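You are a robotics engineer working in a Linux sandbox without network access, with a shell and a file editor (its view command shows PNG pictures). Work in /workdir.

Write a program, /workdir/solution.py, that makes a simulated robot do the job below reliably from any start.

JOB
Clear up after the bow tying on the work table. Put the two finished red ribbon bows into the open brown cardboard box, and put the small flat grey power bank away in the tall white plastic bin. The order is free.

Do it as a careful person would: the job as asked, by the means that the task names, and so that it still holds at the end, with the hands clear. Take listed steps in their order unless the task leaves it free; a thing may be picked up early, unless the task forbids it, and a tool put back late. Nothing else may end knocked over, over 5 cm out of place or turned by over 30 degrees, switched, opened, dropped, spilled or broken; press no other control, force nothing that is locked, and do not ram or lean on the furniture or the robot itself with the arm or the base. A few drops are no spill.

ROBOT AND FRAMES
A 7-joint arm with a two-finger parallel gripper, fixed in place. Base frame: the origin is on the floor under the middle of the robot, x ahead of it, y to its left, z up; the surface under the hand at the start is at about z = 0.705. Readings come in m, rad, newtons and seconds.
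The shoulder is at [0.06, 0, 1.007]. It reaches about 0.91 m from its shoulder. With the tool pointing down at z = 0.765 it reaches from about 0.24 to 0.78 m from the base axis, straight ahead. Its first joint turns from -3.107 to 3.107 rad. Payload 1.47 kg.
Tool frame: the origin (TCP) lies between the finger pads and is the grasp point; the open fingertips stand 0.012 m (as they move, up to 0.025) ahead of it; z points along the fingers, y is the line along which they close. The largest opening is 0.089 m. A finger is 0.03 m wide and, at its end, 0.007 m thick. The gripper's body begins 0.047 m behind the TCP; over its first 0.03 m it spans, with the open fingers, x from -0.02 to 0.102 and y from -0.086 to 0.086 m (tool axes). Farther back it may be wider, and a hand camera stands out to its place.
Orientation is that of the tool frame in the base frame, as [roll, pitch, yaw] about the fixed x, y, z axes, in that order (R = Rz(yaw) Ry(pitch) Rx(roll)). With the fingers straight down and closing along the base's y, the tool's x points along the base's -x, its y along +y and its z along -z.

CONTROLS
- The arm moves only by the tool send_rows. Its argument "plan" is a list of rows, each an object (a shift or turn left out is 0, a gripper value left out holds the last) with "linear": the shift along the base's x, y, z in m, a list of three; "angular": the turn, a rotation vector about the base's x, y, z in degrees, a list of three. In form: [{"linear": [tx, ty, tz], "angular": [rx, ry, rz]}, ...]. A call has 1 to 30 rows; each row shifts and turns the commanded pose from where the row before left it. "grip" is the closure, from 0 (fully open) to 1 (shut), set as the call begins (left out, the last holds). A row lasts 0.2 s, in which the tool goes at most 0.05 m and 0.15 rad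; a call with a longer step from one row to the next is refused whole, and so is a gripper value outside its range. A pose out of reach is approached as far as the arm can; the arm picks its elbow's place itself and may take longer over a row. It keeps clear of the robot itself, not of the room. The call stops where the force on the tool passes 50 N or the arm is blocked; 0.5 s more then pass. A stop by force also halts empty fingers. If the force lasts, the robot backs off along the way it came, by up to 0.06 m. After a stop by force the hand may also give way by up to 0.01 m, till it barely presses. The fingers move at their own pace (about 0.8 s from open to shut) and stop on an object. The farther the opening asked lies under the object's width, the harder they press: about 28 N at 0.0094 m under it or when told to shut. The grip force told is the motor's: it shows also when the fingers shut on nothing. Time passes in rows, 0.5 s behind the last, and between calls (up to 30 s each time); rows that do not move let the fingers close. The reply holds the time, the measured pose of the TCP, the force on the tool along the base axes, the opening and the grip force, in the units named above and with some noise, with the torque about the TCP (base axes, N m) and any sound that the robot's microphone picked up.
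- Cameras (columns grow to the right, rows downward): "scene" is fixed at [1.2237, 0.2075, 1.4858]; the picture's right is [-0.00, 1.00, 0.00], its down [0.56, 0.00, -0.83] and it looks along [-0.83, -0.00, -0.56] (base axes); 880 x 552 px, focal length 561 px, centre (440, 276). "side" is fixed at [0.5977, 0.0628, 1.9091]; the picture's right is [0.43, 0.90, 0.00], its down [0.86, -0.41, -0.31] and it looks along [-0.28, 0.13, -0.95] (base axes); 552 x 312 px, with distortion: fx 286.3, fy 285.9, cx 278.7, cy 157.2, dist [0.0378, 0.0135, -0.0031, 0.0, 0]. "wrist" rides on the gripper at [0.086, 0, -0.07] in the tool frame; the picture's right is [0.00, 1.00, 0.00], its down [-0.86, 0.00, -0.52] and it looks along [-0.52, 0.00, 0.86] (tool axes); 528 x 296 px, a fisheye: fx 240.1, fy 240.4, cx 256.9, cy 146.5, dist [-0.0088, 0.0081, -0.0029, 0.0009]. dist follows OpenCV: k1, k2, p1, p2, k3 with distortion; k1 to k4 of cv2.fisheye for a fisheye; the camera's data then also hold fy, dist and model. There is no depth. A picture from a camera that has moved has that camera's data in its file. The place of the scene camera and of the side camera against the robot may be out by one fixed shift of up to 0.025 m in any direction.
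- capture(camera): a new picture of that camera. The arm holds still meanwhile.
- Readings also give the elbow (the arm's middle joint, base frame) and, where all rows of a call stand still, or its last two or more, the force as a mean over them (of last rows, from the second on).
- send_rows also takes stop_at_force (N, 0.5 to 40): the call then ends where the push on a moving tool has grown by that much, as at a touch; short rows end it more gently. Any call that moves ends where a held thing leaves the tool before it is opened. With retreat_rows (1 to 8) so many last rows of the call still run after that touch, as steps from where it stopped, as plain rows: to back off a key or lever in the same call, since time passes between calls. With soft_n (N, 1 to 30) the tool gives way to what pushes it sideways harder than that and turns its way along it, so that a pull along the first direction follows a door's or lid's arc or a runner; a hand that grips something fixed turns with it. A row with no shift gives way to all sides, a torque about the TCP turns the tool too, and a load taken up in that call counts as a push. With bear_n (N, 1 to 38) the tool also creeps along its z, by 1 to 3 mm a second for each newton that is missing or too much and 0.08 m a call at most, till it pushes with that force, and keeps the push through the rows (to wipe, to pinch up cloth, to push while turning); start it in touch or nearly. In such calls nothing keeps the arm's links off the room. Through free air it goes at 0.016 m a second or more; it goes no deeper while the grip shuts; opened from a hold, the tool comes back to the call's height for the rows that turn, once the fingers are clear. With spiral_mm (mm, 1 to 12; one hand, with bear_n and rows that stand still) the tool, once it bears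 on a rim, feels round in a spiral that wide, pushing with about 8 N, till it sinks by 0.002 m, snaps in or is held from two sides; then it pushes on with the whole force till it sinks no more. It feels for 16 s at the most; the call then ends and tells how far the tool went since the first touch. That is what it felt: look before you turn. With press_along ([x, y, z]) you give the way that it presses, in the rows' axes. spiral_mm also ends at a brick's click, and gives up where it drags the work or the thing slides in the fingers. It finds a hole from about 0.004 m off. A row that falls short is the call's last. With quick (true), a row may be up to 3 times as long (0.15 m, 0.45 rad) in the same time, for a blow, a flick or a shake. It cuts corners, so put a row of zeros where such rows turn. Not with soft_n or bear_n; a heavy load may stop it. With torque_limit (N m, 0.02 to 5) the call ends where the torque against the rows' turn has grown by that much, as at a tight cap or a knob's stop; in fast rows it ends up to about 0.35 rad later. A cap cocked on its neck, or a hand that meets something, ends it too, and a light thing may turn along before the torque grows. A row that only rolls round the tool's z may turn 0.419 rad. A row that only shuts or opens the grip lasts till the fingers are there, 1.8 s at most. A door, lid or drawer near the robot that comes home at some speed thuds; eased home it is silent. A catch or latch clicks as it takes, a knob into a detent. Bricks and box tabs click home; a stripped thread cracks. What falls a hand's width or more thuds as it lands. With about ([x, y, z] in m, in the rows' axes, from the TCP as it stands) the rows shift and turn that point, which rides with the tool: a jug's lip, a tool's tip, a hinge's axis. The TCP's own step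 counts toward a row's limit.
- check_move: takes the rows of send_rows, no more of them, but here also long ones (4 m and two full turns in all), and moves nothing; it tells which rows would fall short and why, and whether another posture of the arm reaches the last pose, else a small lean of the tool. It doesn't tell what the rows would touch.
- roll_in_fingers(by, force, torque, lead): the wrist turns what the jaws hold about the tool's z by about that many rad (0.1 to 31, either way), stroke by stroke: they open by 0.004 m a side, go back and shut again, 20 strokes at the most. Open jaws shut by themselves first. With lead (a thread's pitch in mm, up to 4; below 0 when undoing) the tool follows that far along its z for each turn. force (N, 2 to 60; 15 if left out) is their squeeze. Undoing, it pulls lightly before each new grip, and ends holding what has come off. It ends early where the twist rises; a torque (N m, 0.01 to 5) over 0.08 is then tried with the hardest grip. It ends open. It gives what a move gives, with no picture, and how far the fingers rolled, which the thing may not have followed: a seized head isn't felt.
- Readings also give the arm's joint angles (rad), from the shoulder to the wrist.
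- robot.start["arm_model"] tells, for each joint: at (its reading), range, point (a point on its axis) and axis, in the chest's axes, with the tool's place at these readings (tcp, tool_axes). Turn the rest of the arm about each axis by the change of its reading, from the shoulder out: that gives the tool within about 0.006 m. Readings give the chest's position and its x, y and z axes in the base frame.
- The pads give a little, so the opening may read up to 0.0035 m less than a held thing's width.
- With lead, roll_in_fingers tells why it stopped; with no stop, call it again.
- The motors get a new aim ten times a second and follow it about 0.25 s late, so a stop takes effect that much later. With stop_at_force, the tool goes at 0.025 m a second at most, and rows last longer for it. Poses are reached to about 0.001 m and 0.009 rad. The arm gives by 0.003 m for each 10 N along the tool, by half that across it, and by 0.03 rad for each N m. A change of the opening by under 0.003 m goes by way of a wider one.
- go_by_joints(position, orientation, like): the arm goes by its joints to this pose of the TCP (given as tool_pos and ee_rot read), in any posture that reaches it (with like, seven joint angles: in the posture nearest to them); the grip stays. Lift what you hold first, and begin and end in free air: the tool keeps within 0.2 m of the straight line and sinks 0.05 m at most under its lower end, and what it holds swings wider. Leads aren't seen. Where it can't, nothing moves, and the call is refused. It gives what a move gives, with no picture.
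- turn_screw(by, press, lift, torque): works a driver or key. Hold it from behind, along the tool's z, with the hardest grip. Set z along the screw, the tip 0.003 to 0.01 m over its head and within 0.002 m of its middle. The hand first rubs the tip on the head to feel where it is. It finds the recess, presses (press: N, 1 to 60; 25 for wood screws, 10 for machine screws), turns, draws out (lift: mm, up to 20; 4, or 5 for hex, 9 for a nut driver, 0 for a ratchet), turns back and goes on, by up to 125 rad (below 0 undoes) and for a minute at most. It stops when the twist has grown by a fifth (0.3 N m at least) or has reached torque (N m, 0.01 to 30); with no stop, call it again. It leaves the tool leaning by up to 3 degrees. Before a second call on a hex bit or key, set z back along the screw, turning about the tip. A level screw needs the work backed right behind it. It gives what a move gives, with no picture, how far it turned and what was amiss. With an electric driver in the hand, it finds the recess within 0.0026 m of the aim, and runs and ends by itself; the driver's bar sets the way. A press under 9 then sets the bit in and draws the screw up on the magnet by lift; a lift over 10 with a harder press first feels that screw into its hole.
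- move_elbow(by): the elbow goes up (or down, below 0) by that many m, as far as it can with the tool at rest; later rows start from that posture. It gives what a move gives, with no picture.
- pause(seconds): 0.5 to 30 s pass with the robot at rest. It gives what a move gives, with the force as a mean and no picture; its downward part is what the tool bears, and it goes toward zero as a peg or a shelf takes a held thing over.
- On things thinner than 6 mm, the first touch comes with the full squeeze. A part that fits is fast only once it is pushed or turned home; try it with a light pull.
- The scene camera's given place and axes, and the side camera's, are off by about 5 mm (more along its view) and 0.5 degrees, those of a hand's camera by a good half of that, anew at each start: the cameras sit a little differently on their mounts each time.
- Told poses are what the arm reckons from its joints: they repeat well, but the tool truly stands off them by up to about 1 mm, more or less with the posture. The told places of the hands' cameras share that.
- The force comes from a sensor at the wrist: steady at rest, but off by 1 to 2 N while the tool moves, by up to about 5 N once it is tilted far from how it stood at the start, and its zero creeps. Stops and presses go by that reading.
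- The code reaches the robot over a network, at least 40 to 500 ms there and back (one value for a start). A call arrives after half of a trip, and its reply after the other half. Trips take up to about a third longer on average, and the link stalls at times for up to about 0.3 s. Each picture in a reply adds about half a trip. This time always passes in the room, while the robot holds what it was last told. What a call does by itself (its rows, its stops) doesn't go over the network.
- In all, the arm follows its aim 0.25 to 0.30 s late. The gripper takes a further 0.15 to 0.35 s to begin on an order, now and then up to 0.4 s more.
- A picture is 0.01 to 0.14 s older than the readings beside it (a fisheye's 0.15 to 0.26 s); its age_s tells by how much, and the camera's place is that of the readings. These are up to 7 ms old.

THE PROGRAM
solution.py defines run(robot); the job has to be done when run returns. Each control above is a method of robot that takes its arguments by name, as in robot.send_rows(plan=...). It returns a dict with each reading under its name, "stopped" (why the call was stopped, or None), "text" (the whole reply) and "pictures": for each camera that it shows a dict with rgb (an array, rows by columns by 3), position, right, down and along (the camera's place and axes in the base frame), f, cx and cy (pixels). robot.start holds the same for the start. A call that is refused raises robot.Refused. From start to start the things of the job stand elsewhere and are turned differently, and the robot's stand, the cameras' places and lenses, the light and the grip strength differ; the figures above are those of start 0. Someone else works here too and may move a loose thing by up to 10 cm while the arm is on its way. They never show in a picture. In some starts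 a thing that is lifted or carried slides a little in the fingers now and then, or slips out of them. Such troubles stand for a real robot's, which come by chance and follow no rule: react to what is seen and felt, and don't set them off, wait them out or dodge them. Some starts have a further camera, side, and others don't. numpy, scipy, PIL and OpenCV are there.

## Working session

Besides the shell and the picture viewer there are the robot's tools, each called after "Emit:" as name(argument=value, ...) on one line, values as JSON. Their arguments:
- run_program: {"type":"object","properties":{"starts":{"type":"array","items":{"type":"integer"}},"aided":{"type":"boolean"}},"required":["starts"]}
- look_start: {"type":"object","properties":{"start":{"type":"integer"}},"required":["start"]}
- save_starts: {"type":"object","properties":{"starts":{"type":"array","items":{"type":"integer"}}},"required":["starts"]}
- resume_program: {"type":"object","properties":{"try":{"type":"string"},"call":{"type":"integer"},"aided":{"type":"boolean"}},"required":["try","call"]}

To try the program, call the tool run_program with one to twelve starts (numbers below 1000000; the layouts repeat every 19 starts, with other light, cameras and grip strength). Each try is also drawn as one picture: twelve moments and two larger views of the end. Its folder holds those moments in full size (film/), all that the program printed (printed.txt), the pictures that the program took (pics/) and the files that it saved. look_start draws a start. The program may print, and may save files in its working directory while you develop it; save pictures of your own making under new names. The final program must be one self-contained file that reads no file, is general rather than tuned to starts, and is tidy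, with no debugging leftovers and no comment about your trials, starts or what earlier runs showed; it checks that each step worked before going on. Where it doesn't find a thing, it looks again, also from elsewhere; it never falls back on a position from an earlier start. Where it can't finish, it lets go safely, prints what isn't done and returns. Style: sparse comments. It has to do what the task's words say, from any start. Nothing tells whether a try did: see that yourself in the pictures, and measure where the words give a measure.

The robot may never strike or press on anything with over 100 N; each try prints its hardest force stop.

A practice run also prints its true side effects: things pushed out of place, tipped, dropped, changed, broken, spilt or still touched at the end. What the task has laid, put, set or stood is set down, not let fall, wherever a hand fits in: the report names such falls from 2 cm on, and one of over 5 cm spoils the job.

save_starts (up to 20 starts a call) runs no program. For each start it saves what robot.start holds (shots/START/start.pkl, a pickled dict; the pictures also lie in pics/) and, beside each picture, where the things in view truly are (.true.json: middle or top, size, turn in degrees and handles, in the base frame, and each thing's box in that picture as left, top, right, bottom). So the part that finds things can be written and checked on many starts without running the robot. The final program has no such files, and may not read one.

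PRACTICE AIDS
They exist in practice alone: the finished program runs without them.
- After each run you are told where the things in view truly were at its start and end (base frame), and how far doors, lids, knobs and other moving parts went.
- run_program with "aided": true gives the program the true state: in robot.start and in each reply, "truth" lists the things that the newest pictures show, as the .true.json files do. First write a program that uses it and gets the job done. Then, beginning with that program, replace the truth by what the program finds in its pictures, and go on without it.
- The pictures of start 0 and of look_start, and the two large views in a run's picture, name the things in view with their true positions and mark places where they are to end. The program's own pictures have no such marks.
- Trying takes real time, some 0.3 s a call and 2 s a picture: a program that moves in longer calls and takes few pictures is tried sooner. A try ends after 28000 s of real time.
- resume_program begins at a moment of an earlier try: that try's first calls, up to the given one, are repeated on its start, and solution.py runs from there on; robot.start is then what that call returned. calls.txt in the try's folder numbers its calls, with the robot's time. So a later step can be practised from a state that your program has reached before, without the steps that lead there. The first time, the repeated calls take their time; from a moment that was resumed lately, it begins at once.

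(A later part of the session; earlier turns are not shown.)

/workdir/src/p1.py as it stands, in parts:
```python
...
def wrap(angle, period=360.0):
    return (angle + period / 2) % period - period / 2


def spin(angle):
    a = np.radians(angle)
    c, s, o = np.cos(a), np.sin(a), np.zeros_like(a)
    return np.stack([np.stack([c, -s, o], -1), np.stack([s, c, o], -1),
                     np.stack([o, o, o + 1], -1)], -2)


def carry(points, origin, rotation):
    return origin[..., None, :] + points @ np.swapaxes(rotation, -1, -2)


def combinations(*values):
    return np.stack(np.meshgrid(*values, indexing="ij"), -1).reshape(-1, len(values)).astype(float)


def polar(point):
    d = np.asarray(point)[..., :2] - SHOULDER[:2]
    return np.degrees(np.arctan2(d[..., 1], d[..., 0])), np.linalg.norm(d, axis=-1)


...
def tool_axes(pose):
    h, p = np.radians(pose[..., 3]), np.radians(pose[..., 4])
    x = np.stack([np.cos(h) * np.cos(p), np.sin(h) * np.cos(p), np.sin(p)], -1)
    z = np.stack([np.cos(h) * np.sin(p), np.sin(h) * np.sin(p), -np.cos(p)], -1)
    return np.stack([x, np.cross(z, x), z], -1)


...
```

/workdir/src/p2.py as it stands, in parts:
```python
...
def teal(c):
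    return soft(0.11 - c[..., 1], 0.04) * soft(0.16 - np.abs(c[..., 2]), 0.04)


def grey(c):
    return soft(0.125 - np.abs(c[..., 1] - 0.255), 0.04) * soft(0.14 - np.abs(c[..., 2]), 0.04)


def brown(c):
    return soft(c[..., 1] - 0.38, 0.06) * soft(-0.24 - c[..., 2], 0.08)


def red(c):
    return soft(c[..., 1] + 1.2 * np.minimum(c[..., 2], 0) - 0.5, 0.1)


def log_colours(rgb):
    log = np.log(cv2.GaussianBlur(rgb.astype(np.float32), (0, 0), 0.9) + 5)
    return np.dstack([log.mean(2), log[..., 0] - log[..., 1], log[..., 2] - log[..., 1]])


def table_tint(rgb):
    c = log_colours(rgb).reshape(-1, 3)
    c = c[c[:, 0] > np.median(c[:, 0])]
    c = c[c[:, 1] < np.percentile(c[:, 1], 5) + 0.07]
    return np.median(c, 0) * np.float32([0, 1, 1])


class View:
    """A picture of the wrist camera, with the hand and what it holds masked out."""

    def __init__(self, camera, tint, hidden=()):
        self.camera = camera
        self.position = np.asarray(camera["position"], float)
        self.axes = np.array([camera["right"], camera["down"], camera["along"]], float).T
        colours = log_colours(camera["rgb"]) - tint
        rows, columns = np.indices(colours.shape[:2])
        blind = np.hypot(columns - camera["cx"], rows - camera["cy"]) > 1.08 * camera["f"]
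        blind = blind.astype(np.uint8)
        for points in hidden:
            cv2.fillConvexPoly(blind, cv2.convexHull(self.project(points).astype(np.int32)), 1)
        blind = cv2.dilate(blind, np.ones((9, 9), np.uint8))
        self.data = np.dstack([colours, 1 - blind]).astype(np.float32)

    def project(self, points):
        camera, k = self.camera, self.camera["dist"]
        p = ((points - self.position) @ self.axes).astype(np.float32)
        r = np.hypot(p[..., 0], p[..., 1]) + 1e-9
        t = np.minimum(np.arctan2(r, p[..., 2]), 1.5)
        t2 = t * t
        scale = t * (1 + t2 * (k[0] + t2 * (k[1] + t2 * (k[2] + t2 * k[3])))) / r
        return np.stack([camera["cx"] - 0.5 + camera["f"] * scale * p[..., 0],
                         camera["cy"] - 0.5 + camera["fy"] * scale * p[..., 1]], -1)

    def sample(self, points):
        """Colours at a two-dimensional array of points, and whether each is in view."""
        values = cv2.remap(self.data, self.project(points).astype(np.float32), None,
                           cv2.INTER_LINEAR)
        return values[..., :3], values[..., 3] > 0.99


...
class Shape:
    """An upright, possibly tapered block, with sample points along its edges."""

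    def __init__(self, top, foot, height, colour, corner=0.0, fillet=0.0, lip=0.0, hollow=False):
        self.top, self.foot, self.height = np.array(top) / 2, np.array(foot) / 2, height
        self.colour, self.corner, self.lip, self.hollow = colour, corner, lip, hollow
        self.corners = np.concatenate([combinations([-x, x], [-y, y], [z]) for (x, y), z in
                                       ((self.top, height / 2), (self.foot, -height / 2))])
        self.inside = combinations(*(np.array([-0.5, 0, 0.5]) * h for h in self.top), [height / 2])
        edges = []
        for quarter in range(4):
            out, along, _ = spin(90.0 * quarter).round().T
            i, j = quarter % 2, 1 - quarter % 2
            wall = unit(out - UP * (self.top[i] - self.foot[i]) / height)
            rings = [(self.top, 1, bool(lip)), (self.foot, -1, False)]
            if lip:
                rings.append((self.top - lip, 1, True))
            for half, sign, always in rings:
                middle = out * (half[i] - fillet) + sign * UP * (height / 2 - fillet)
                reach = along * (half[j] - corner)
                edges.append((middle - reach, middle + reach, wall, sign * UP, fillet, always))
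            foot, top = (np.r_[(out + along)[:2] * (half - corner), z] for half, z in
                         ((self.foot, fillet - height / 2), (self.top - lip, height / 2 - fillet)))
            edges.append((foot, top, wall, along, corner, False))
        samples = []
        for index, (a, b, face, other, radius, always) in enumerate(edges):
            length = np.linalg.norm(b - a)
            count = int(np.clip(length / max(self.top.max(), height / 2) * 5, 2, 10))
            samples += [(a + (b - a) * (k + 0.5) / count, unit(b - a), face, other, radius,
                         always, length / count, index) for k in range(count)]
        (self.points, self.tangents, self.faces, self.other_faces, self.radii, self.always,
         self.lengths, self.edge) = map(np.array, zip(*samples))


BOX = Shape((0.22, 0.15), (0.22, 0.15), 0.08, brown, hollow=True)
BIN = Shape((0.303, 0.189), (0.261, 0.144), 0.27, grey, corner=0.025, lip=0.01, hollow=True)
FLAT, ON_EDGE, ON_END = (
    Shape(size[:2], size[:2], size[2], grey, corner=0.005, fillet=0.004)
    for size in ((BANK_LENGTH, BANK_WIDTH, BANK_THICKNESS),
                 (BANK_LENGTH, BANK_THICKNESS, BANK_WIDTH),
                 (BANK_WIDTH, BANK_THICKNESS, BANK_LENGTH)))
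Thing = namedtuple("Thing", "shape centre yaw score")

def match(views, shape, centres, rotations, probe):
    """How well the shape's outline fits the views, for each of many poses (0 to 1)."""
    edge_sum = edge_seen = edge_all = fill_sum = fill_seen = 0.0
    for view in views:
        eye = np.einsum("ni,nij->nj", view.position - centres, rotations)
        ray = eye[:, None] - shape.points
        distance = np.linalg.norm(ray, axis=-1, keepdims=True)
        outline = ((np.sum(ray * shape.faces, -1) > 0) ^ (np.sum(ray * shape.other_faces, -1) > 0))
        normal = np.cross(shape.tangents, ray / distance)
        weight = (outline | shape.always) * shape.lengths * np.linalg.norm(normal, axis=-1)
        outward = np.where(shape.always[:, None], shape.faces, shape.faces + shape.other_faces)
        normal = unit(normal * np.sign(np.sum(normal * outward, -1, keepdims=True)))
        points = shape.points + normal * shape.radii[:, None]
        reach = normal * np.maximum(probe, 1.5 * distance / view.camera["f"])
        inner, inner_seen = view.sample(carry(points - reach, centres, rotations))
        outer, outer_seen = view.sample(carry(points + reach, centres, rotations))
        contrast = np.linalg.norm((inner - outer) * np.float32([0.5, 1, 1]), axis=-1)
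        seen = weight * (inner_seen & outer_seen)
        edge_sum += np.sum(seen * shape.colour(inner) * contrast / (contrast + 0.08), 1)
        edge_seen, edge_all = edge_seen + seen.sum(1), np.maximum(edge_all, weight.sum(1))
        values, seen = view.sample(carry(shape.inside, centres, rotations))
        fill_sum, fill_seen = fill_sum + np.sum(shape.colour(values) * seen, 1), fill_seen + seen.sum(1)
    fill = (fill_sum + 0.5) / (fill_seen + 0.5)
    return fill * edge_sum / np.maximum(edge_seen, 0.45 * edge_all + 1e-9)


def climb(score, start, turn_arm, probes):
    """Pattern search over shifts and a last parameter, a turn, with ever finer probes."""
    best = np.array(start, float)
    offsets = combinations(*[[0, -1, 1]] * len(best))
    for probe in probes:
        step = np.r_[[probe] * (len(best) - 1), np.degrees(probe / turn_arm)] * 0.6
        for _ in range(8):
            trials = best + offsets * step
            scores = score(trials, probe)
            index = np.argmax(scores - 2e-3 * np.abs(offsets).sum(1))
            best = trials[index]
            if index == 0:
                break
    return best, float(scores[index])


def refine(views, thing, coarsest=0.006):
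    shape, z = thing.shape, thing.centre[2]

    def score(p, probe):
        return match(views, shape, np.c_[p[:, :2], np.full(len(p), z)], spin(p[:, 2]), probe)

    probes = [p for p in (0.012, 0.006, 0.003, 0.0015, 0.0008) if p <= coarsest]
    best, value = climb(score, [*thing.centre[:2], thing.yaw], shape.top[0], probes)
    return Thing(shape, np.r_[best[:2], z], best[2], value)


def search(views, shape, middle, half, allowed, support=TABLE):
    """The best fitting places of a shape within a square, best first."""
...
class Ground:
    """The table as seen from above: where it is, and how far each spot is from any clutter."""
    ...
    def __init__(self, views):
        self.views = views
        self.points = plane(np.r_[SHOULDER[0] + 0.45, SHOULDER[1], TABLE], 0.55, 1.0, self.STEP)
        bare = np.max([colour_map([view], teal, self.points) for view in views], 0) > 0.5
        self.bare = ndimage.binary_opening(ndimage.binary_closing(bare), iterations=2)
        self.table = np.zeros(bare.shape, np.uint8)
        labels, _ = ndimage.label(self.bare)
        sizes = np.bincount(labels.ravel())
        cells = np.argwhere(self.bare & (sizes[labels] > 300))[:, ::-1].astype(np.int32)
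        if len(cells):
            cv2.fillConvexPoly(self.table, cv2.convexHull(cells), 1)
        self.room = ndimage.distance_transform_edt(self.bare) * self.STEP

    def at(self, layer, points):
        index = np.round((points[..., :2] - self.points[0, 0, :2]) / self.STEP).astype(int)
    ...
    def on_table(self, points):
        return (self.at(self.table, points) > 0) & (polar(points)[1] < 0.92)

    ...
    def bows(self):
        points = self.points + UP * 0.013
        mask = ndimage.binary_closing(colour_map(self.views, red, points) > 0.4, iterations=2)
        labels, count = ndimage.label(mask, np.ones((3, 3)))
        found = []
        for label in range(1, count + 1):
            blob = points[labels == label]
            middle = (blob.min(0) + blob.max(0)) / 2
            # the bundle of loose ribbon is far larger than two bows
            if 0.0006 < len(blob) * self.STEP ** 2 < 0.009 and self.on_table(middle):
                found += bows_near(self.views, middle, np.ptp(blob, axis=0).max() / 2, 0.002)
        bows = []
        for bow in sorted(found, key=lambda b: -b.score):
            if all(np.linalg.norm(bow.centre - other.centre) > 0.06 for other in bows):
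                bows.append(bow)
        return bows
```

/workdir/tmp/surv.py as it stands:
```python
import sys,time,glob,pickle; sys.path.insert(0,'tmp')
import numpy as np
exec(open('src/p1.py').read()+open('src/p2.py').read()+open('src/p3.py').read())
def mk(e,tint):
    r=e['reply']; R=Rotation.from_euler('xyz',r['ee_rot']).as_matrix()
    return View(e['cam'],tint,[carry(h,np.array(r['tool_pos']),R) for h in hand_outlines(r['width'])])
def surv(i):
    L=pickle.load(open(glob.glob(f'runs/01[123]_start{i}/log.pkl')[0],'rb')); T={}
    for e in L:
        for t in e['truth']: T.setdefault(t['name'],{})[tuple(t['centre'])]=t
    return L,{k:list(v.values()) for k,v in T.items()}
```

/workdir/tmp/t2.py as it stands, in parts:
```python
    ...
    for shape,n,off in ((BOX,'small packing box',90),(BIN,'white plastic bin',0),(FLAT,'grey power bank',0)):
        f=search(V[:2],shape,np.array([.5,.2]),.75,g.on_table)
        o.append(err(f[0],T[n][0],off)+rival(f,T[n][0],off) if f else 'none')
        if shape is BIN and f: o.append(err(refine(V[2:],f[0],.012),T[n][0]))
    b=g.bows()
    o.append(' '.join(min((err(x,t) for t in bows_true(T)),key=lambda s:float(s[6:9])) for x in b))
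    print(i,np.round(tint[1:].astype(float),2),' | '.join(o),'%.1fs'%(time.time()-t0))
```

View /workdir/tmp/a.png

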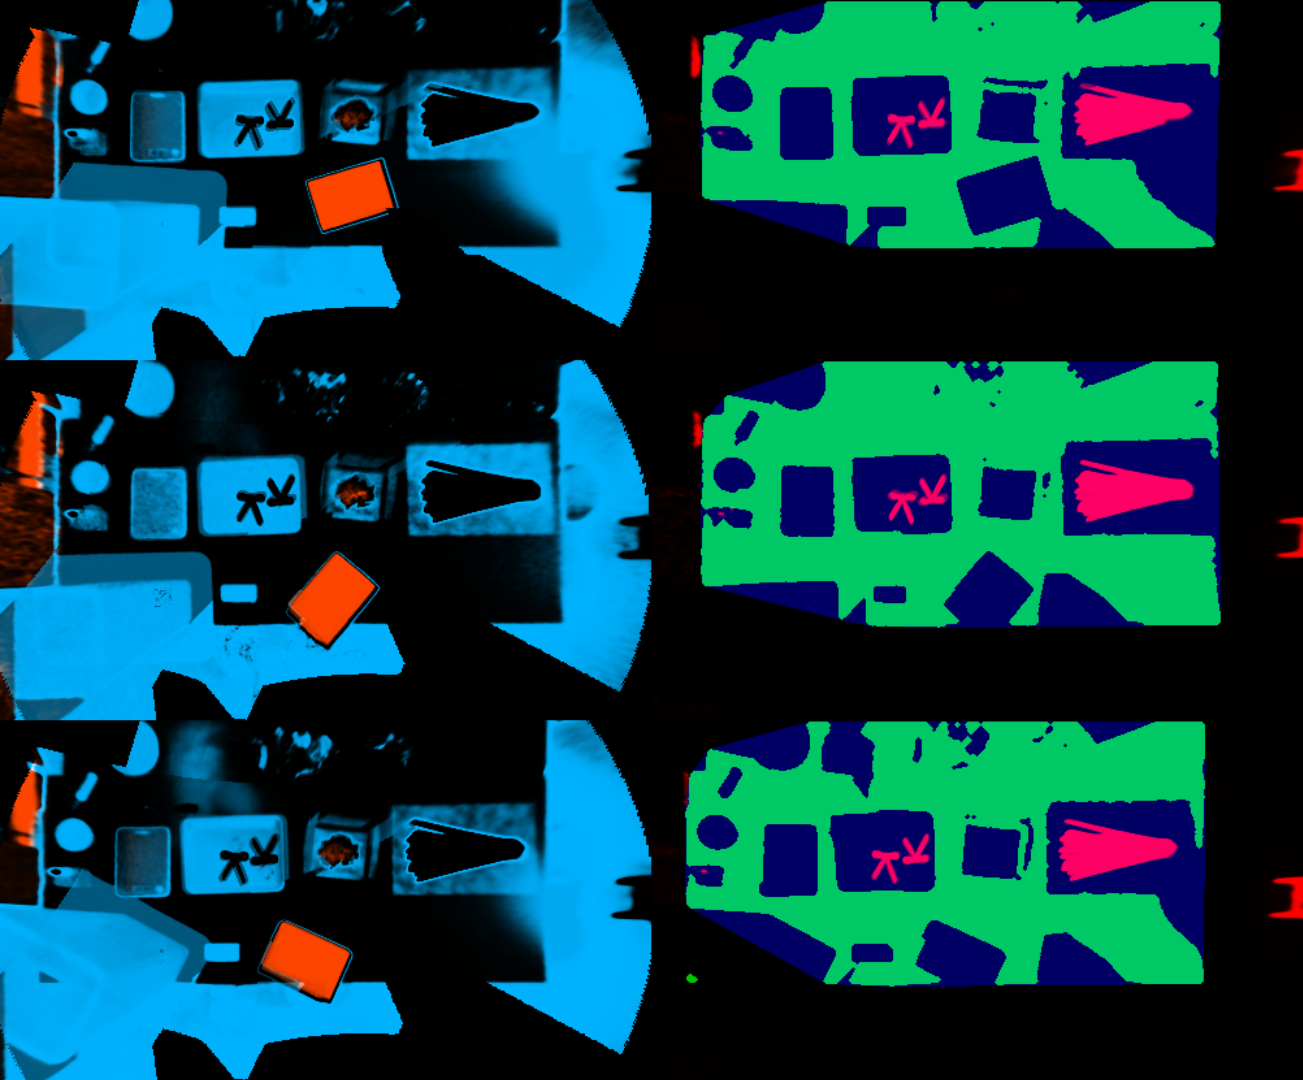

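```bash
cd /workdir && cat >> tmp/surv.py <<'EOF'
def draw(view,thing,im,col,k=3):
    sh=thing.shape; P=carry(sh.corners,thing.centre,spin(thing.yaw)); 
    for a,b in ((0,1),(1,3),(3,2),(2,0),(4,5),(5,7),(7,6),(6,4),(0,4),(1,5),(2,6),(3,7)):
        uv=(view.project(P[a]+(P[b]-P[a])*np.linspace(0,1,12)[:,None])+.5)*k
        cv2.polylines(im,[uv.astype(np.int32)],False,col,1)
def big(view,k=3): return cv2.resize(view.camera['rgb'],None,fx=k,fy=k,interpolation=cv2.INTER_CUBIC)
def crop(im,view,p,k=3,w=200):
    u,v=(view.project(np.array(p,float))*k).astype(int); im=cv2.copyMakeBorder(im,w,w,w,w,0); 
    u=np.clip(u,0,im.shape[1]-2*w); v=np.clip(v,0,im.shape[0]-2*w); return im[v:v+2*w,u:u+2*w]
EOF
python - <<'EOF'
exec(open('tmp/t2.py').read().split("if __name__")[0])
ims=[]
for i in (41,54,48,43):
    L,T=surv(i); tint=table_tint(L[0]['cam']['rgb']); V=[mk(e,tint) for e in L]; g=Ground(V[:2])
    t=T['small packing box'][0]; f=search(V[:2],BOX,np.array([.5,.2]),.75,g.on_table)[0]
    im=big(V[0]); draw(V[0],Thing(BOX,np.array(t['centre']),t['yaw']+90,0),im,(0,255,0)); draw(V[0],f,im,(0,0,255)); ims.append(crop(im,V[0],t['centre'],w=210))
    print(t)
cv2.imwrite('tmp/a.png',np.hstack(ims)[:,:,::-1])
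EOF
```

```text
{'name': 'small packing box', 'centre': [0.381, -0.11, 0.745], 'size': [0.15, 0.22, 0.08], 'yaw': 39.0, 'tilt': 0, 'foot_top_z': [0.705, 0.785]}
{'name': 'small packing box', 'centre': [0.405, -0.147, 0.745], 'size': [0.15, 0.22, 0.08], 'yaw': 175.0, 'tilt': 0, 'foot_top_z': [0.705, 0.785]}
{'name': 'small packing box', 'centre': [0.404, -0.168, 0.745], 'size': [0.15, 0.22, 0.08], 'yaw': 155.0, 'tilt': 0, 'foot_top_z': [0.705, 0.785]}
{'name': 'small packing box', 'centre': [0.325, -0.005, 0.745], 'size': [0.15, 0.22, 0.08], 'yaw': -168.0, 'tilt': 0, 'foot_top_z': [0.705, 0.785]}
```

View /workdir/tmp/a.png

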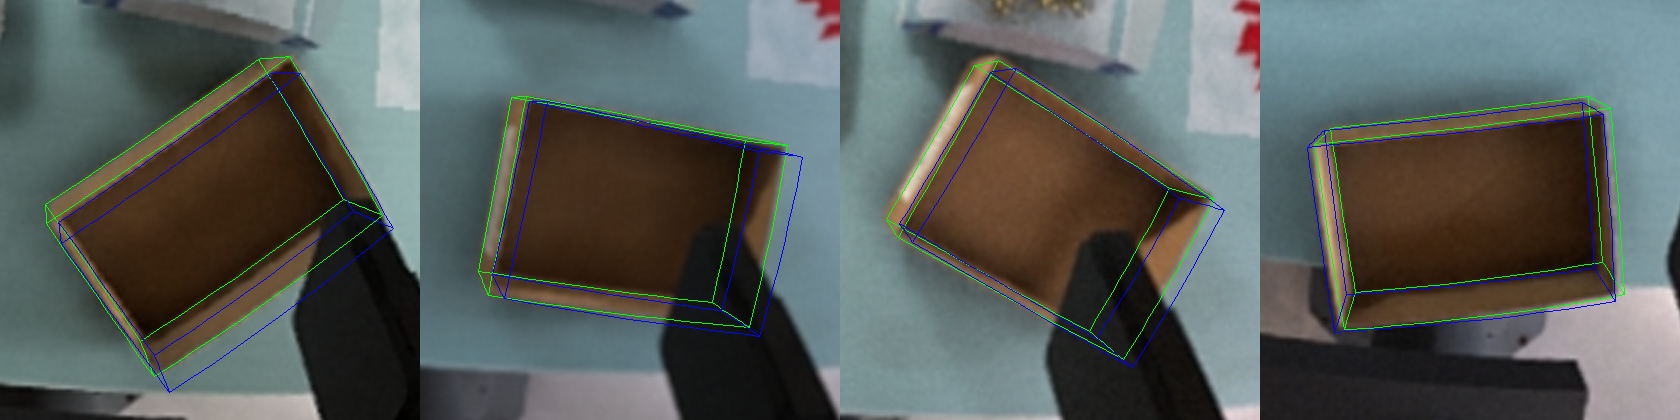

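```bash
cd /workdir && python - <<'EOF'
import re
s=open('src/p2.py').read()
s=s.replace('''def log_colours(rgb):''','''def brown_edge(inner, outer):
    return np.maximum(brown(inner) * (1 - brown(outer)), 0.8 * teal(outer) * (1 - teal(inner)))


def grey_edge(inner, outer):
    contrast = np.linalg.norm((inner - outer) * np.float32([0.5, 1, 1]), axis=-1)
    return grey(inner) * (1 - red(outer)) * contrast / (contrast + 0.05)


def log_colours(rgb):''')
s=s.replace('''    def __init__(self, top, foot, height, colour, corner=0.0, fillet=0.0, lip=0.0, hollow=False):
        self.top, self.foot, self.height = np.array(top) / 2, np.array(foot) / 2, height
        self.colour, self.corner, self.lip, self.hollow = colour, corner, lip, hollow
''','''    def __init__(self, top, foot, height, colour=grey, edge=grey_edge, corner=0.0, fillet=0.0,
                 lip=0.0, hollow=False):
        self.top, self.foot, self.height = np.array(top) / 2, np.array(foot) / 2, height
        self.colour, self.edge = colour, edge
        self.corner, self.lip, self.hollow = corner, lip, hollow
''')
s=s.replace('''        self.inside = combinations(*(np.array([-0.5, 0, 0.5]) * h for h in self.top), [height / 2])
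''','''        self.inside = combinations(np.linspace(-0.7, 0.7, 5) * self.top[0],
                                   np.linspace(-0.5, 0.5, 3) * self.top[1], [height / 2])
''')
s=s.replace('''        for index, (a, b, face, other, radius, always) in enumerate(edges):''','''        for a, b, face, other, radius, always in edges:''')
s=s.replace('''always, length / count, index) for k''','''always, length / count) for k''')
s=s.replace('''self.lengths, self.edge) = map''','''self.lengths) = map''')
s=s.replace('0.08, brown, hollow=True)','0.08, brown, brown_edge, hollow=True)').replace('0.27, grey, corner','0.27, corner').replace('size[2], grey, corner','size[2], corner')
s=s.replace('''        contrast = np.linalg.norm((inner - outer) * np.float32([0.5, 1, 1]), axis=-1)
        seen = weight * (inner_seen & outer_seen)
        edge_sum += np.sum(seen * shape.colour(inner) * contrast / (contrast + 0.08), 1)
''','''        seen = weight * (inner_seen & outer_seen)
        edge_sum += np.sum(seen * shape.edge(inner, outer), 1)
''')
s=s.replace('0.45 * edge_all','0.6 * edge_all').replace('< 0.009 and','< 0.02 and')
s=s.replace('''    def __init__(self, camera, tint, hidden=()):
        self.camera = camera
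''','''    def __init__(self, camera, tint, hidden):
        self.camera, self.tint, self.hidden = camera, tint, hidden
''')
s=s.replace('''    def project(self, points):''','''    def without(self, thing):
        """The same picture, with what a thing covers masked out too."""
        a, b = thing.shape.corners[:, None], thing.shape.corners[None]
        points = np.concatenate([(a + (b - a) * t).reshape(-1, 3) for t in (0, 0.25, 0.5)])
        points = carry(points, thing.centre, spin(thing.yaw))
        points = points[(points - self.position) @ self.axes[:, 2] > 0]
        return View(self.camera, self.tint, [*self.hidden, points]) if len(points) else self

    def project(self, points):''')
open('src/p2.py','w').write(s)
s=open('tmp/t2.py').read()
s=s.replace("f=search(V[:2],shape,","f=search(W,shape,").replace("o=[]\n","o=[]; W=V[:2]\n").replace("T[n][0]))\n    b=","T[n][0])); W=[v.without(f[0]) for v in W]\n    o.append(' '.join('%.2f'%search(W,sh,np.array([.5,.2]),.75,g.on_table)[0].score for sh in (ON_EDGE,ON_END)))\n    b=")
open('tmp/t2.py','w').write(s)
EOF
python tmp/t2.py 38 57
```

```text
38 [-0.17 -0.03] 0.84 e  4  -0 r0.36 | 0.59 e  6  -1 r0.40 | 0.52 e  3  -1 | 0.77 e  4   0 r0.52 | 0.54 0.43 | 1.23 e  2   0 1.21 e  4  -2 10.3s
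39 [-0.24  0.02] 0.80 e  3  -0 r0.35 | 0.67 e  1  -1 r0.41 | 0.53 e  3   1 | 0.65 e  8   0 r0.46 | 0.66 0.71 | 1.26 e  6   0 1.23 e  5   2 10.1s
40 [-0.23  0.01] 0.81 e  5  -0 r0.31 | 0.63 e  2   0 r0.40 | 0.61 e  3   0 | 0.66 e  6   0 r0.50 | 0.68 0.75 | 1.27 e  7   0 1.25 e  2   2 10.9s
41 [-0.21  0.  ] 0.74 e  7   0 r0.43 | 0.54 e  2  -1 r0.36 | 0.47 e  6  -0 | 0.73 e  1   0 r0.51 | 0.65 0.62 | 1.28 e  4   0 1.27 e  1   2 9.5s
42 [-0.21  0.04] 0.80 e  6  -2 r0.40 | 0.52 e  7   0 r0.38 | 0.55 e  3   1 | 0.70 e  8   0 r0.48 | 0.64 0.60 | 1.26 e  4   0 1.24 e  3   2 11.9s
43 [-0.23  0.06] 0.74 e  3   0 r0.41 | 0.58 e  5  -1 r0.41 | 0.52 e  3   1 | 0.75 e  4   0 r0.50 | 0.63 0.69 | 1.25 e  4   0 1.24 e  6   2 9.2s
44 [-0.19  0.02] 0.82 e  7  -0 r0.33 | 0.54 e  2   0 r0.43 | 0.45 e  5   2 | 0.70 e  1   0 r0.52 | 0.64 0.69 | 1.26 e  1   0 1.25 e  4   2 10.0s
45 [-0.23  0.04] 0.80 e  6   0 r0.40 | 0.57 e  5   1 r0.44 | 0.51 e  4  -0 | 0.77 e  1  -2 r0.50 | 0.72 0.61 | 1.27 e  1   0 1.27 e  4   2 10.2s
46 [-0.18 -0.01] 0.68 e 11  -1 r0.32 | 0.53 e  7   2 r0.40 | 0.59 e  3   0 | 0.57 e  7   0 r0.46 | 0.66 0.60 | 1.21 e  5   4 1.17 e  5   2 9.7s
47 [-0.2   0.04] 0.83 e  4  -0 r0.42 | 0.57 e  4   1 r0.38 | 0.54 e  6  -0 | 0.75 e  2   2 r0.52 | 0.65 0.71 | 1.27 e  2   0 1.26 e  4   2 10.7s
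48 [-0.17  0.01] 0.79 e  9  -1 r0.30 | 0.60 e 12   0 r0.34 | 0.62 e  5  -0 | 0.67 e  6   2 r0.49 | 0.62 0.60 | 1.26 e  5   0 1.24 e  6  -2 12.9s
49 [-0.24  0.08] 0.76 e  4  -0 r0.31 | 0.57 e  5  -1 r0.43 | 0.51 e  3   2 | 0.74 e  1  -1 r0.44 | 0.61 0.60 | 1.27 e  1   0 1.26 e  2   2 9.5s
50 [-0.23  0.03] 0.80 e  6  -0 r0.32 | 0.62 e  6  -2 r0.36 | 0.60 e  8   0 | 0.73 e  5   2 r0.52 | 0.61 0.61 | 1.21 e  2   0 1.21 e  2   2 10.4s
51 [-0.27  0.04] 0.86 e  8   0 r0.41 | 0.59 e 12  -0 r0.48 | 0.55 e  9   0 | 0.64 e  8   0 r0.52 | 0.61 0.70 | 1.20 e 11  -2 1.19 e  8   0 10.6s
52 [-0.22  0.04] 0.74 e  7  -1 r0.30 | 0.60 e  2  -0 r0.44 | 0.54 e  3   2 | 0.77 e  5   0 r0.49 | 0.71 0.61 | 1.28 e  5   0 1.28 e  1   2 10.8s
53 [-0.23  0.  ] 0.76 e  7   0 r0.31 | 0.61 e  5  -1 r0.43 | 0.56 e  5   0 | 0.75 e  3   1 r0.53 | 0.64 0.58 | 1.23 e  2   0 1.23 e  5   2 10.1s
54 [-0.23  0.05] 0.86 e  7  -1 r0.33 | 0.58 e  7   0 r0.42 | 0.52 e  3   4 | 0.72 e  1   0 r0.46 | 0.62 0.72 | 1.25 e  4   2 1.25 e  2   0 10.8s
55 [-0.15  0.  ] 0.79 e  5   0 r0.24 | 0.54 e  3  -0 r0.33 | 0.50 e  5   0 | 0.73 e  1   0 r0.50 | 0.65 0.56 | 1.25 e  4   2 1.25 e  2   0 9.6s
56 [-0.28  0.03] 0.84 e  3  -0 r0.39 | 0.64 e  9   0 r0.45 | 0.55 e  2  -0 | 0.70 e  7   2 r0.52 | 0.62 0.74 | 1.18 e  7   4 1.18 e  8   2 9.5s
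```

```bash
cd /workdir && python - <<'EOF'
s=open('src/p2.py').read()
s=s.replace('''def match(views, shape, centres, rotations, probe):
    """How well the shape's outline fits the views, for each of many poses (0 to 1)."""''','''def match(views, shape, centres, rotations, probe, pixels=1.5, power=1.0):
    """How well the shape's outline fits the views, for each of many poses (0 to 1).

    Colours are compared a probe's length inside and outside of the outline. A low power makes
    a gap in the outline count more.
    """''')
s=s.replace("np.maximum(probe, 1.5 * distance","np.maximum(probe, pixels * distance")
s=s.replace("np.sum(seen * shape.edge(inner, outer), 1)","np.sum(seen * shape.edge(inner, outer) ** power, 1)")
s=s.replace('''    return fill * edge_sum / np.maximum(edge_seen, 0.6 * edge_all + 1e-9)
''','''    in_view = np.minimum(edge_seen / (0.6 * edge_all + 1e-9), 1)
    return fill * in_view * (edge_sum / (edge_seen + 1e-9)) ** (1 / power)
''')
s=s.replace('''    best, value = climb(score, [*thing.centre[:2], thing.yaw], shape.top[0], probes)
    return Thing(shape, np.r_[best[:2], z], best[2], value)
''','''    best = climb(score, [*thing.centre[:2], thing.yaw], shape.top[0], probes)
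    centre = np.r_[best[:2], z]
    value = match(views, shape, centre[None], spin(best[2:]), 0.003, pixels=2.8, power=0.3)
    return Thing(shape, centre, best[2], float(value[0]))
''')
s=s.replace("    return best, float(scores[index])\n","    return best\n")
open('src/p2.py','w').write(s)
s=open('tmp/t2.py').read()
s=s.replace("'%.2f'%search(W,sh,np.array([.5,.2]),.75,g.on_table)[0].score for sh","(lambda t:'%.2f(%.2f %.2f)'%(t.score,*(t.centre-T[n][0]['centre'])[:2]))(search(W,sh,np.array([.5,.2]),.75,g.on_table)[0]) for sh")
s=s.replace("    b=g.bows()\n","    b=[]\n")
open('tmp/t2.py','w').write(s)
EOF
(python tmp/t2.py 38 48 > tmp/o1.txt &  python tmp/t2.py 48 57 > tmp/o2.txt; wait); cat tmp/o1.txt tmp/o2.txt
```

```text
38 [-0.17 -0.03] 0.87 e  4  -0 r0.12 | 0.70 e  6  -1 r0.42 | 0.61 e  3  -1 | 0.83 e  4   0 r0.57 | 0.64(0.37 0.05) 0.42(0.24 -0.38) |  9.1s
39 [-0.24  0.02] 0.86 e  3  -0 r0.16 | 0.73 e  1  -1 r0.41 | 0.65 e  3   1 | 0.73 e  8   0 r0.55 | 0.71(0.38 0.03) 0.79(-0.12 -0.24) |  9.5s
40 [-0.23  0.01] 0.88 e  5  -0 r0.10 | 0.68 e  2   0 r0.41 | 0.66 e  3   0 | 0.70 e  6   0 r0.54 | 0.72(0.39 -0.13) 0.81(-0.12 -0.24) |  10.5s
41 [-0.21  0.  ] 0.83 e  7   0 r0.28 | 0.60 e  2  -1 r0.34 | 0.45 e  6  -0 | 0.81 e  1   0 r0.43 | 0.72(0.39 -0.11) 0.59(-0.10 -0.05) |  9.8s
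42 [-0.21  0.04] 0.89 e  6  -2 r0.21 | 0.55 e  7   0 r0.41 | 0.62 e  3   1 | 0.79 e  8   0 r0.51 | 0.67(0.38 0.03) 0.62(-0.12 -0.15) |  12.0s
43 [-0.23  0.06] 0.83 e  3   0 r0.22 | 0.68 e  5  -1 r0.44 | 0.56 e  3   1 | 0.81 e  4   0 r0.60 | 0.68(0.38 -0.09) 0.73(-0.11 -0.02) |  9.7s
44 [-0.19  0.02] 0.85 e  7  -0 r0.12 | 0.64 e  2   0 r0.40 | 0.46 e  5   2 | 0.81 e  1   0 r0.50 | 0.70(0.38 0.05) 0.71(-0.11 -0.18) |  10.2s
45 [-0.23  0.04] 0.93 e  6   0 r0.16 | 0.69 e  5   1 r0.46 | 0.57 e  4  -0 | 0.83 e  1  -2 r0.47 | 0.76(0.39 -0.12) 0.66(0.01 0.01) |  10.3s
46 [-0.18 -0.01] 0.82 e 11  -1 r0.10 | 0.63 e  7   2 r0.39 | 0.66 e  3   0 | 0.71 e  7   0 r0.52 | 0.71(0.38 -0.12) 0.63(-0.11 0.04) |  9.5s
47 [-0.2   0.04] 0.86 e  4  -0 r0.22 | 0.59 e  4   1 r0.32 | 0.50 e  6  -0 | 0.82 e  2   2 r0.56 | 0.72(0.38 -0.11) 0.78(-0.10 -0.26) |  10.3s
48 [-0.17  0.01] 0.88 e  9  -1 r0.16 | 0.66 e 12   0 r0.37 | 0.67 e  5  -0 | 0.80 e  6   2 r0.60 | 0.69(0.39 -0.10) 0.57(-0.11 -0.09) |  11.9s
49 [-0.24  0.08] 0.82 e  4  -0 r0.15 | 0.66 e  5  -1 r0.43 | 0.56 e  3   2 | 0.81 e  1  -1 r0.58 | 0.68(0.39 -0.11) 0.69(-0.11 -0.04) |  9.1s
50 [-0.23  0.03] 0.83 e  6  -0 r0.12 | 0.69 e  6  -2 r0.24 | 0.54 e  8   0 | 0.81 e  5   2 r0.56 | 0.69(0.38 0.04) 0.62(-0.10 -0.19) |  9.8s
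51 [-0.27  0.04] 0.88 e  8   0 r0.18 | 0.65 e 12  -0 r0.50 | 0.61 e  9   0 | 0.69 e  8   0 r0.60 | 0.70(0.38 0.05) 0.80(-0.12 -0.23) |  9.7s
52 [-0.22  0.04] 0.85 e  7  -1 r0.15 | 0.70 e  2  -0 r0.44 | 0.62 e  3   2 | 0.83 e  5   0 r0.50 | 0.76(0.39 -0.12) 0.56(0.22 -0.18) |  10.9s
53 [-0.23  0.  ] 0.83 e  7   0 r0.13 | 0.69 e  5  -1 r0.47 | 0.43 e  5   0 | 0.82 e  3   1 r0.59 | 0.73(0.38 0.04) 0.61(-0.11 -0.29) |  10.7s
54 [-0.23  0.05] 0.88 e  7  -1 r0.15 | 0.67 e  7   0 r0.43 | 0.56 e  3   4 | 0.81 e  1   0 r0.58 | 0.69(0.38 0.04) 0.81(-0.11 -0.24) |  11.1s
55 [-0.15  0.  ] 0.84 e  5   0 r0.09 | 0.53 e  3  -0 r0.34 | 0.51 e  5   0 | 0.82 e  1   0 r0.60 | 0.72(0.38 0.04) 0.54(-0.00 0.04) |  10.3s
56 [-0.28  0.03] 0.90 e  3  -0 r0.19 | 0.64 e  9   0 r0.49 | 0.43 e  2  -0 | 0.82 e  7   2 r0.61 | 0.71(0.38 0.05) 0.79(-0.11 -0.18) |  9.5s
```

```bash
cd /workdir && python - <<'EOF'
s=open('src/p2.py').read()
s=s.replace('''    contrast = np.linalg.norm((inner - outer) * np.float32([0.5, 1, 1]), axis=-1)
    return grey(inner) * (1 - red(outer)) * contrast / (contrast + 0.05)
''','''    contrast = np.sum(((inner - outer) * np.float32([0.35, 1, 1])) ** 2, axis=-1)
    return grey(inner) * (1 - red(outer)) * contrast / (contrast + 0.08 ** 2)


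def bin_edge(inner, outer):
    contrast = np.linalg.norm((inner - outer) * np.float32([0.5, 1, 1]), axis=-1)
    return grey(inner) * contrast / (contrast + 0.05)
''')
s=s.replace("0.27, corner=0.025","0.27, grey, bin_edge, corner=0.025")
s=s.replace('''        self.room = ndimage.distance_transform_edt(self.bare) * self.STEP

    def at''','''        self.inland = ndimage.distance_transform_edt(self.table) * self.STEP
        self.room = ndimage.distance_transform_edt(self.bare) * self.STEP

    def at''')
s=s.replace("(self.at(self.table, points) > 0)","(self.at(self.inland, points) > 0.015)")
open('src/p2.py','w').write(s)
EOF
(python tmp/t2.py 38 48 > tmp/o1.txt &  python tmp/t2.py 48 57 > tmp/o2.txt; wait); cat tmp/o1.txt tmp/o2.txt | cut -d'|' -f2-5
```

```text
 0.70 e  6  -1 r0.42 | 0.62 e  3  -1 | 0.89 e  4   0 r0.33 | 0.57(0.38 0.05) 0.29(0.24 -0.38) 
 0.73 e  1  -1 r0.42 | 0.65 e  3   1 | 0.78 e  8   0 r0.27 | 0.65(0.38 -0.12) 0.45(-0.10 -0.26) 
 0.69 e  2   0 r0.40 | 0.66 e  3   0 | 0.74 e  6   0 r0.32 | 0.66(0.39 -0.13) 0.38(0.00 -0.01) 
 0.60 e  2  -1 r0.34 | 0.45 e  6  -0 | 0.87 e  1   0 r0.27 | 0.67(0.39 -0.11) 0.42(0.24 -0.34) 
 0.56 e  7   0 r0.40 | 0.62 e  3   1 | 0.85 e  8   0 r0.32 | 0.62(0.39 -0.12) 0.44(0.23 -0.34) 
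 0.69 e  5  -1 r0.41 | 0.56 e  3   1 | 0.88 e  4   0 r0.32 | 0.63(0.38 -0.12) 0.36(-0.00 -0.01) 
 0.64 e  2   0 r0.41 | 0.46 e  5   2 | 0.87 e  1   0 r0.36 | 0.64(0.39 -0.12) 0.43(0.00 -0.00) 
 0.69 e  5   1 r0.46 | 0.57 e  4  -0 | 0.89 e  1  -1 r0.34 | 0.73(0.39 -0.12) 0.56(0.01 0.01) 
 0.63 e  7   2 r0.39 | 0.66 e  3   0 | 0.75 e  6   0 r0.31 | 0.67(0.38 -0.12) 0.42(-0.00 -0.01) 
 0.59 e  4   1 r0.32 | 0.50 e  6  -0 | 0.88 e  1   1 r0.33 | 0.65(0.38 -0.11) 0.37(0.01 0.01) 
 0.63 e 12  -5 r0.25 | 0.67 e  5  -0 | 0.86 e  6   2 r0.42 | 0.61(0.39 -0.11) 0.52(0.24 -0.32) 
 0.66 e  5  -1 r0.43 | 0.56 e  3   2 | 0.87 e  1  -1 r0.30 | 0.63(0.39 -0.12) 0.32(0.00 -0.01) 
 0.69 e  6  -2 r0.22 | 0.54 e  8   0 | 0.87 e  5   2 r0.34 | 0.61(0.38 0.05) 0.44(-0.10 -0.23) 
 0.66 e 12  -0 r0.51 | 0.62 e  9  -0 | 0.73 e  8   0 r0.30 | 0.61(0.38 0.05) 0.43(-0.10 -0.31) 
 0.70 e  2  -0 r0.44 | 0.62 e  3   2 | 0.89 e  5   0 r0.26 | 0.73(0.39 -0.12) 0.38(0.21 -0.18) 
 0.69 e  5  -1 r0.29 | 0.43 e  5   0 | 0.88 e  3   0 r0.35 | 0.66(0.38 0.05) 0.43(-0.00 0.04) 
 0.67 e  7   0 r0.43 | 0.57 e  3   3 | 0.87 e  1   0 r0.32 | 0.63(0.39 -0.12) 0.40(0.24 -0.36) 
 0.54 e  3  -0 r0.28 | 0.48 e  4  -0 | 0.88 e  1   0 r0.35 | 0.66(0.38 0.04) 0.41(-0.00 0.04) 
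 0.65 e  9   0 r0.48 | 0.43 e  2  -0 | 0.88 e  7   2 r0.37 | 0.65(0.38 0.05) 0.50(0.25 -0.35) 
```

```bash
cd /workdir && python - <<'EOF'
exec(open('tmp/t2.py').read().split("if __name__")[0])
ims=[]
for i in range(38,57):
    L,T=surv(i); tint=table_tint(L[0]['cam']['rgb']); V=[mk(e,tint) for e in L]
    t=[x for x in L[2]['truth'] if x['name']=='white plastic bin'][0]; tt=Thing(BIN,np.array(t['centre']),t['yaw'],0)
    o=[]
    for d in ([0,0,0],[.008,.008,0],[-.008,-.008,0]):
        f=refine(V[2:],tt._replace(centre=tt.centre+d),.012)
        e=(f.centre-tt.centre)@tool_axes(np.array([0,0,0,polar(tt.centre)[0]+wrap(tt.yaw-polar(tt.centre)[0],180),0]))
        o.append('%4.0f %4.0f %5.1f %.2f'%(*e[:2]*1e3,wrap(f.yaw-tt.yaw),f.score))
    print(i,' | '.join(o))
    if i in (51,50,54,41):
        im=big(V[2],2); 
        P=carry(np.concatenate([BIN.points[BIN.always]]),f.centre,spin(f.yaw)); 
        for u,v in (V[2].project(P)+.5)*2: cv2.circle(im,(int(u),int(v)),2,(0,0,255),-1)
        P=carry(np.concatenate([BIN.points[BIN.always]]),tt.centre,spin(tt.yaw)); 
        for u,v in (V[2].project(P)+.5)*2: cv2.circle(im,(int(u),int(v)),1,(255,0,0),-1)
        ims.append(im[:,300:730])
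cv2.imwrite('tmp/a.png',np.hstack(ims)[:,:,::-1])
EOF
```

```text
38    2   -3  -0.3 0.61 |    2   -3  -0.7 0.62 |    2   -3  -0.7 0.61
39   -4   -0   0.3 0.64 |   -4    0   0.3 0.65 |   -4   -0   0.3 0.64
40   -2    2   0.0 0.66 |   -2    2   0.0 0.66 |   -2    2   0.0 0.66
41    3    5  -0.7 0.45 |    4   -3  -0.8 0.54 |    3    5  -0.7 0.45
42   -4   -2   0.7 0.61 |   -3   -2   0.7 0.62 |   -3   -2   0.7 0.62
43    4   -3   2.7 0.58 |    3    2   0.3 0.56 |    3    1   0.3 0.56
44    2   -5   0.3 0.44 |    4    2   1.5 0.47 |    3    3   1.0 0.44
45    3    2   0.0 0.58 |    4    2   0.0 0.57 |    4    2   0.0 0.57
46   -4    1   0.0 0.66 |   -3    1   0.0 0.66 |   -4    0   0.0 0.66
47    4   -2   1.4 0.51 |    4    5   0.0 0.50 |   -5   -6   0.0 0.49
48    3   -4  -0.3 0.66 |    3   -4  -0.3 0.66 |    3   -4  -0.3 0.66
49    1   -2  -0.7 0.66 |    0    3   1.7 0.57 |    1   -1  -0.7 0.66
50   -2    4   0.0 0.45 |   -2    4  -0.3 0.45 |    7    4   0.0 0.54
51    2   -8  -0.0 0.62 |    3   -8   0.0 0.62 |    3   -8  -0.2 0.62
52   -3    2   1.4 0.62 |   -3    1   0.7 0.63 |   -3    7   0.0 0.52
53    5    2   0.0 0.55 |   -3    3   0.0 0.44 |    5    2   0.0 0.55
54    4    0   3.4 0.57 |    4   -1   3.4 0.58 |    4    0   3.4 0.57
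55   -6    4  -0.3 0.42 |    4    4   0.0 0.49 |    2   -5  -1.5 0.51
56   10    1  -0.2 0.59 |   11    1   0.0 0.58 |   10    1  -0.3 0.59
```

View /workdir/tmp/a.png

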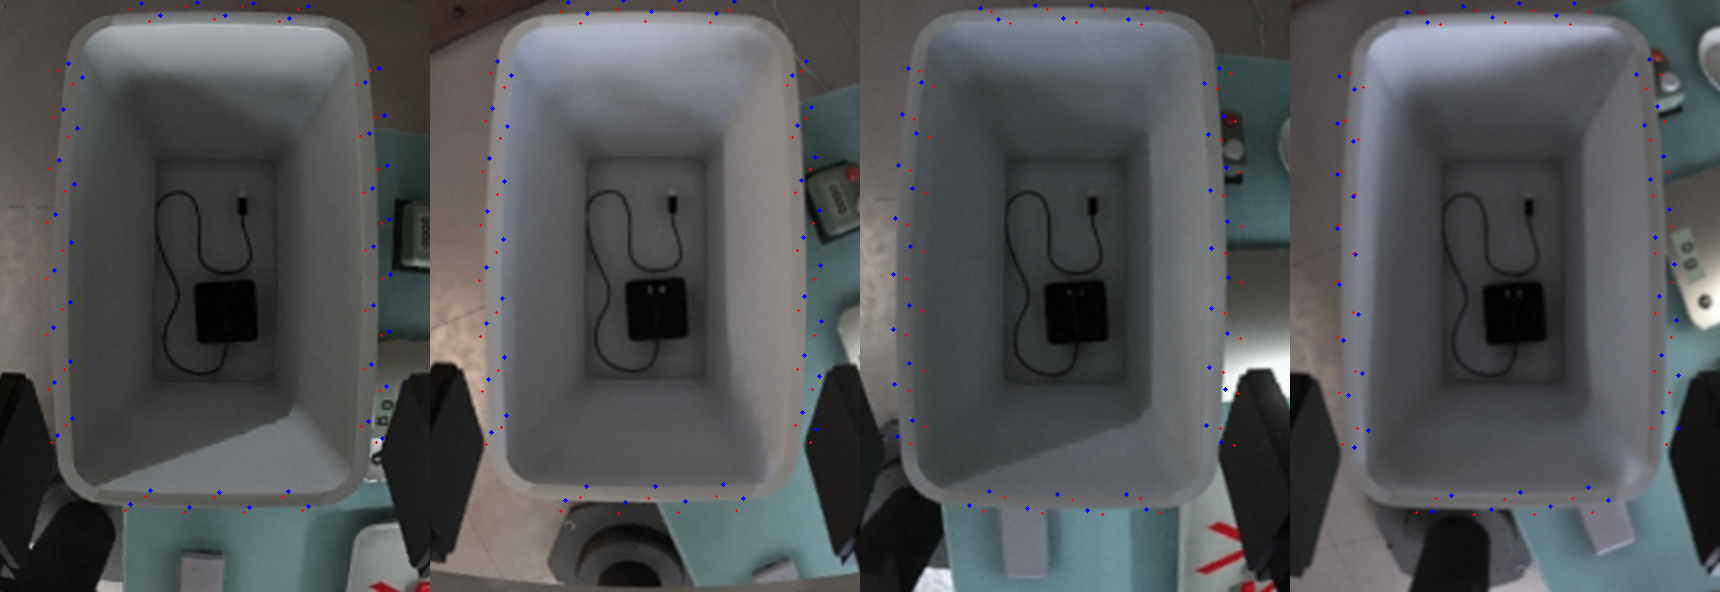

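```bash
cd /workdir && python - <<'EOF'
exec(open('tmp/t2.py').read().split("if __name__")[0])
from scipy.signal import find_peaks
for i in range(38,57):
    L,T=surv(i); tint=table_tint(L[0]['cam']['rgb']); v=mk(L[2],tint)
    t=[x for x in L[2]['truth'] if x['name']=='white plastic bin'][0]
    az=polar(np.array(t['centre']))[0]; h=az+wrap(t['yaw']-az,180)
    o=[]
    for q,(half,ext) in enumerate([(.145,.05),(.088,.1)]*2):
        r=np.arange(half-.018,half+.018,.0005)
        P=combinations(r,np.linspace(-ext,ext,30),[.135])@spin(h+90*q).T+t['centre']
        c,seen=v.sample(P.reshape(len(r),30,3))
        g=np.linalg.norm(np.gradient(c*[.5,1,1],axis=0),axis=-1); g=(g/(g.max(0)+.002)).mean(1)
        pk,pr=find_peaks(g,prominence=.04); pk=np.sort(pk[np.argsort(-g[pk])[:2]])
        o.append(np.round(r[pk]*1e3,1).tolist())
    print(i,o[0],o[2],'|',o[1],o[3],t['size'] if i==38 else '')
EOF
```

```text
38 [158.5] [140.0, 148.5] | [85.5, 95.0] [90.5, 101.5] [0.283, 0.169, 0.27]
39 [159.5] [144.5, 154.0] | [82.5, 92.0] [81.5, 92.5] 
40 [157.5] [145.0, 154.5] | [83.5, 92.5] [87.0, 96.0] 
41 [148.0, 157.5] [139.0, 148.5] | [81.5, 90.5] [93.0, 102.5] 
42 [158.0] [147.0, 156.0] | [87.5, 97.0] [82.0, 92.0] 
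43 [159.0] [138.5, 147.0] | [84.0, 93.5] [87.5, 92.5] 
44 [159.0] [140.5, 149.0] | [92.5] [82.5, 91.0] 
45 [149.5, 161.0] [138.0, 147.5] | [84.0, 94.0] [78.5, 89.0] 
46 [148.0, 158.5] [145.0, 154.5] | [83.0, 93.0] [94.5, 99.5] 
47 [146.0, 156.5] [139.0, 148.0] | [86.5, 91.0] [80.0, 91.0] 
48 [159.5] [138.5, 150.0] | [88.0, 98.0] [89.5, 101.5] 
49 [150.5, 160.0] [139.0, 150.5] | [73.0, 92.5] [83.0, 92.5] 
50 [149.5, 159.0] [134.0, 144.5] | [81.5, 91.0] [90.0, 98.5] 
51 [159.0] [138.0, 148.0] | [91.5, 101.0] [85.0, 96.5] 
52 [147.5, 159.5] [144.5, 154.0] | [72.0, 91.5] [83.5, 93.5] 
53 [147.5, 157.0] [146.0] | [74.0, 92.5] [88.0] 
54 [160.0] [136.5, 148.5] | [73.0, 92.5] [81.0, 91.0] 
55 [145.0, 156.0] [140.5, 149.5] | [82.5, 91.5] [90.5, 99.0] 
56 [143.0, 152.0] [133.0, 141.5] | [84.0, 94.0] [77.0, 87.5] 
```

```bash
cd /workdir && python - <<'EOF'
exec(open('tmp/t2.py').read().split("if __name__")[0])
D=[]
for i in range(38,57):
    L,T=surv(i); tint=table_tint(L[0]['cam']['rgb']); V=[mk(e,tint) for e in L]
    t=[x for x in L[2]['truth'] if x['name']=='white plastic bin'][0]; D.append((V,t))
for top,lip in [((.303,.189),.01),((.300,.186),.0095),((.297,.184),.0095),((.297,.182),.009),((.294,.182),.009),((.294,.180),.008)]:
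    sh=Shape(top,(0.261, 0.144), 0.27, grey, bin_edge, corner=0.025, lip=lip, hollow=True); E=[]
    for V,t in D:
        tt=Thing(sh,np.array(t['centre']),t['yaw'],0)
        for d in ([.008,.008,0],[-.008,-.008,0]):
            f=refine(V[2:],tt._replace(centre=tt.centre+d),.012)
            e=(f.centre-tt.centre)@tool_axes(np.array([0,0,0,polar(tt.centre)[0]+wrap(tt.yaw-polar(tt.centre)[0],180),0]))
            E.append([*e[:2]*1e3,wrap(f.yaw-tt.yaw),f.score])
    E=np.array(E); print(top,lip,E.mean(0).round(2),E.std(0).round(2),np.abs(E).max(0).round(1),E[:,3].min().round(2))
EOF
```

```text
(0.303, 0.189) 0.01 [1.43 0.14 0.21 0.57] [3.86 3.5  0.96 0.07] [10.7  8.3  3.4  0.7] 0.44
(0.3, 0.186) 0.0095 [ 0.36 -1.11  0.37  0.63] [3.52 2.6  0.88 0.04] [8.2 8.3 2.8 0.7] 0.47
(0.297, 0.184) 0.0095 [-0.39 -0.53  0.04  0.62] [3.05 3.94 0.5  0.06] [ 8.  10.6  1.6  0.7] 0.45
(0.297, 0.182) 0.009 [-0.02  0.74  0.45  0.6 ] [3.15 4.   1.2  0.06] [ 7.9 10.6  3.5  0.7] 0.45
(0.294, 0.182) 0.009 [-0.44  0.12  0.33  0.6 ] [4.   3.28 0.99 0.06] [ 8.1 10.4  3.   0.7] 0.42
(0.294, 0.18) 0.008 [-0.53  0.83  0.46  0.61] [3.48 3.25 0.99 0.05] [ 8.2 10.5  3.2  0.7] 0.41
```

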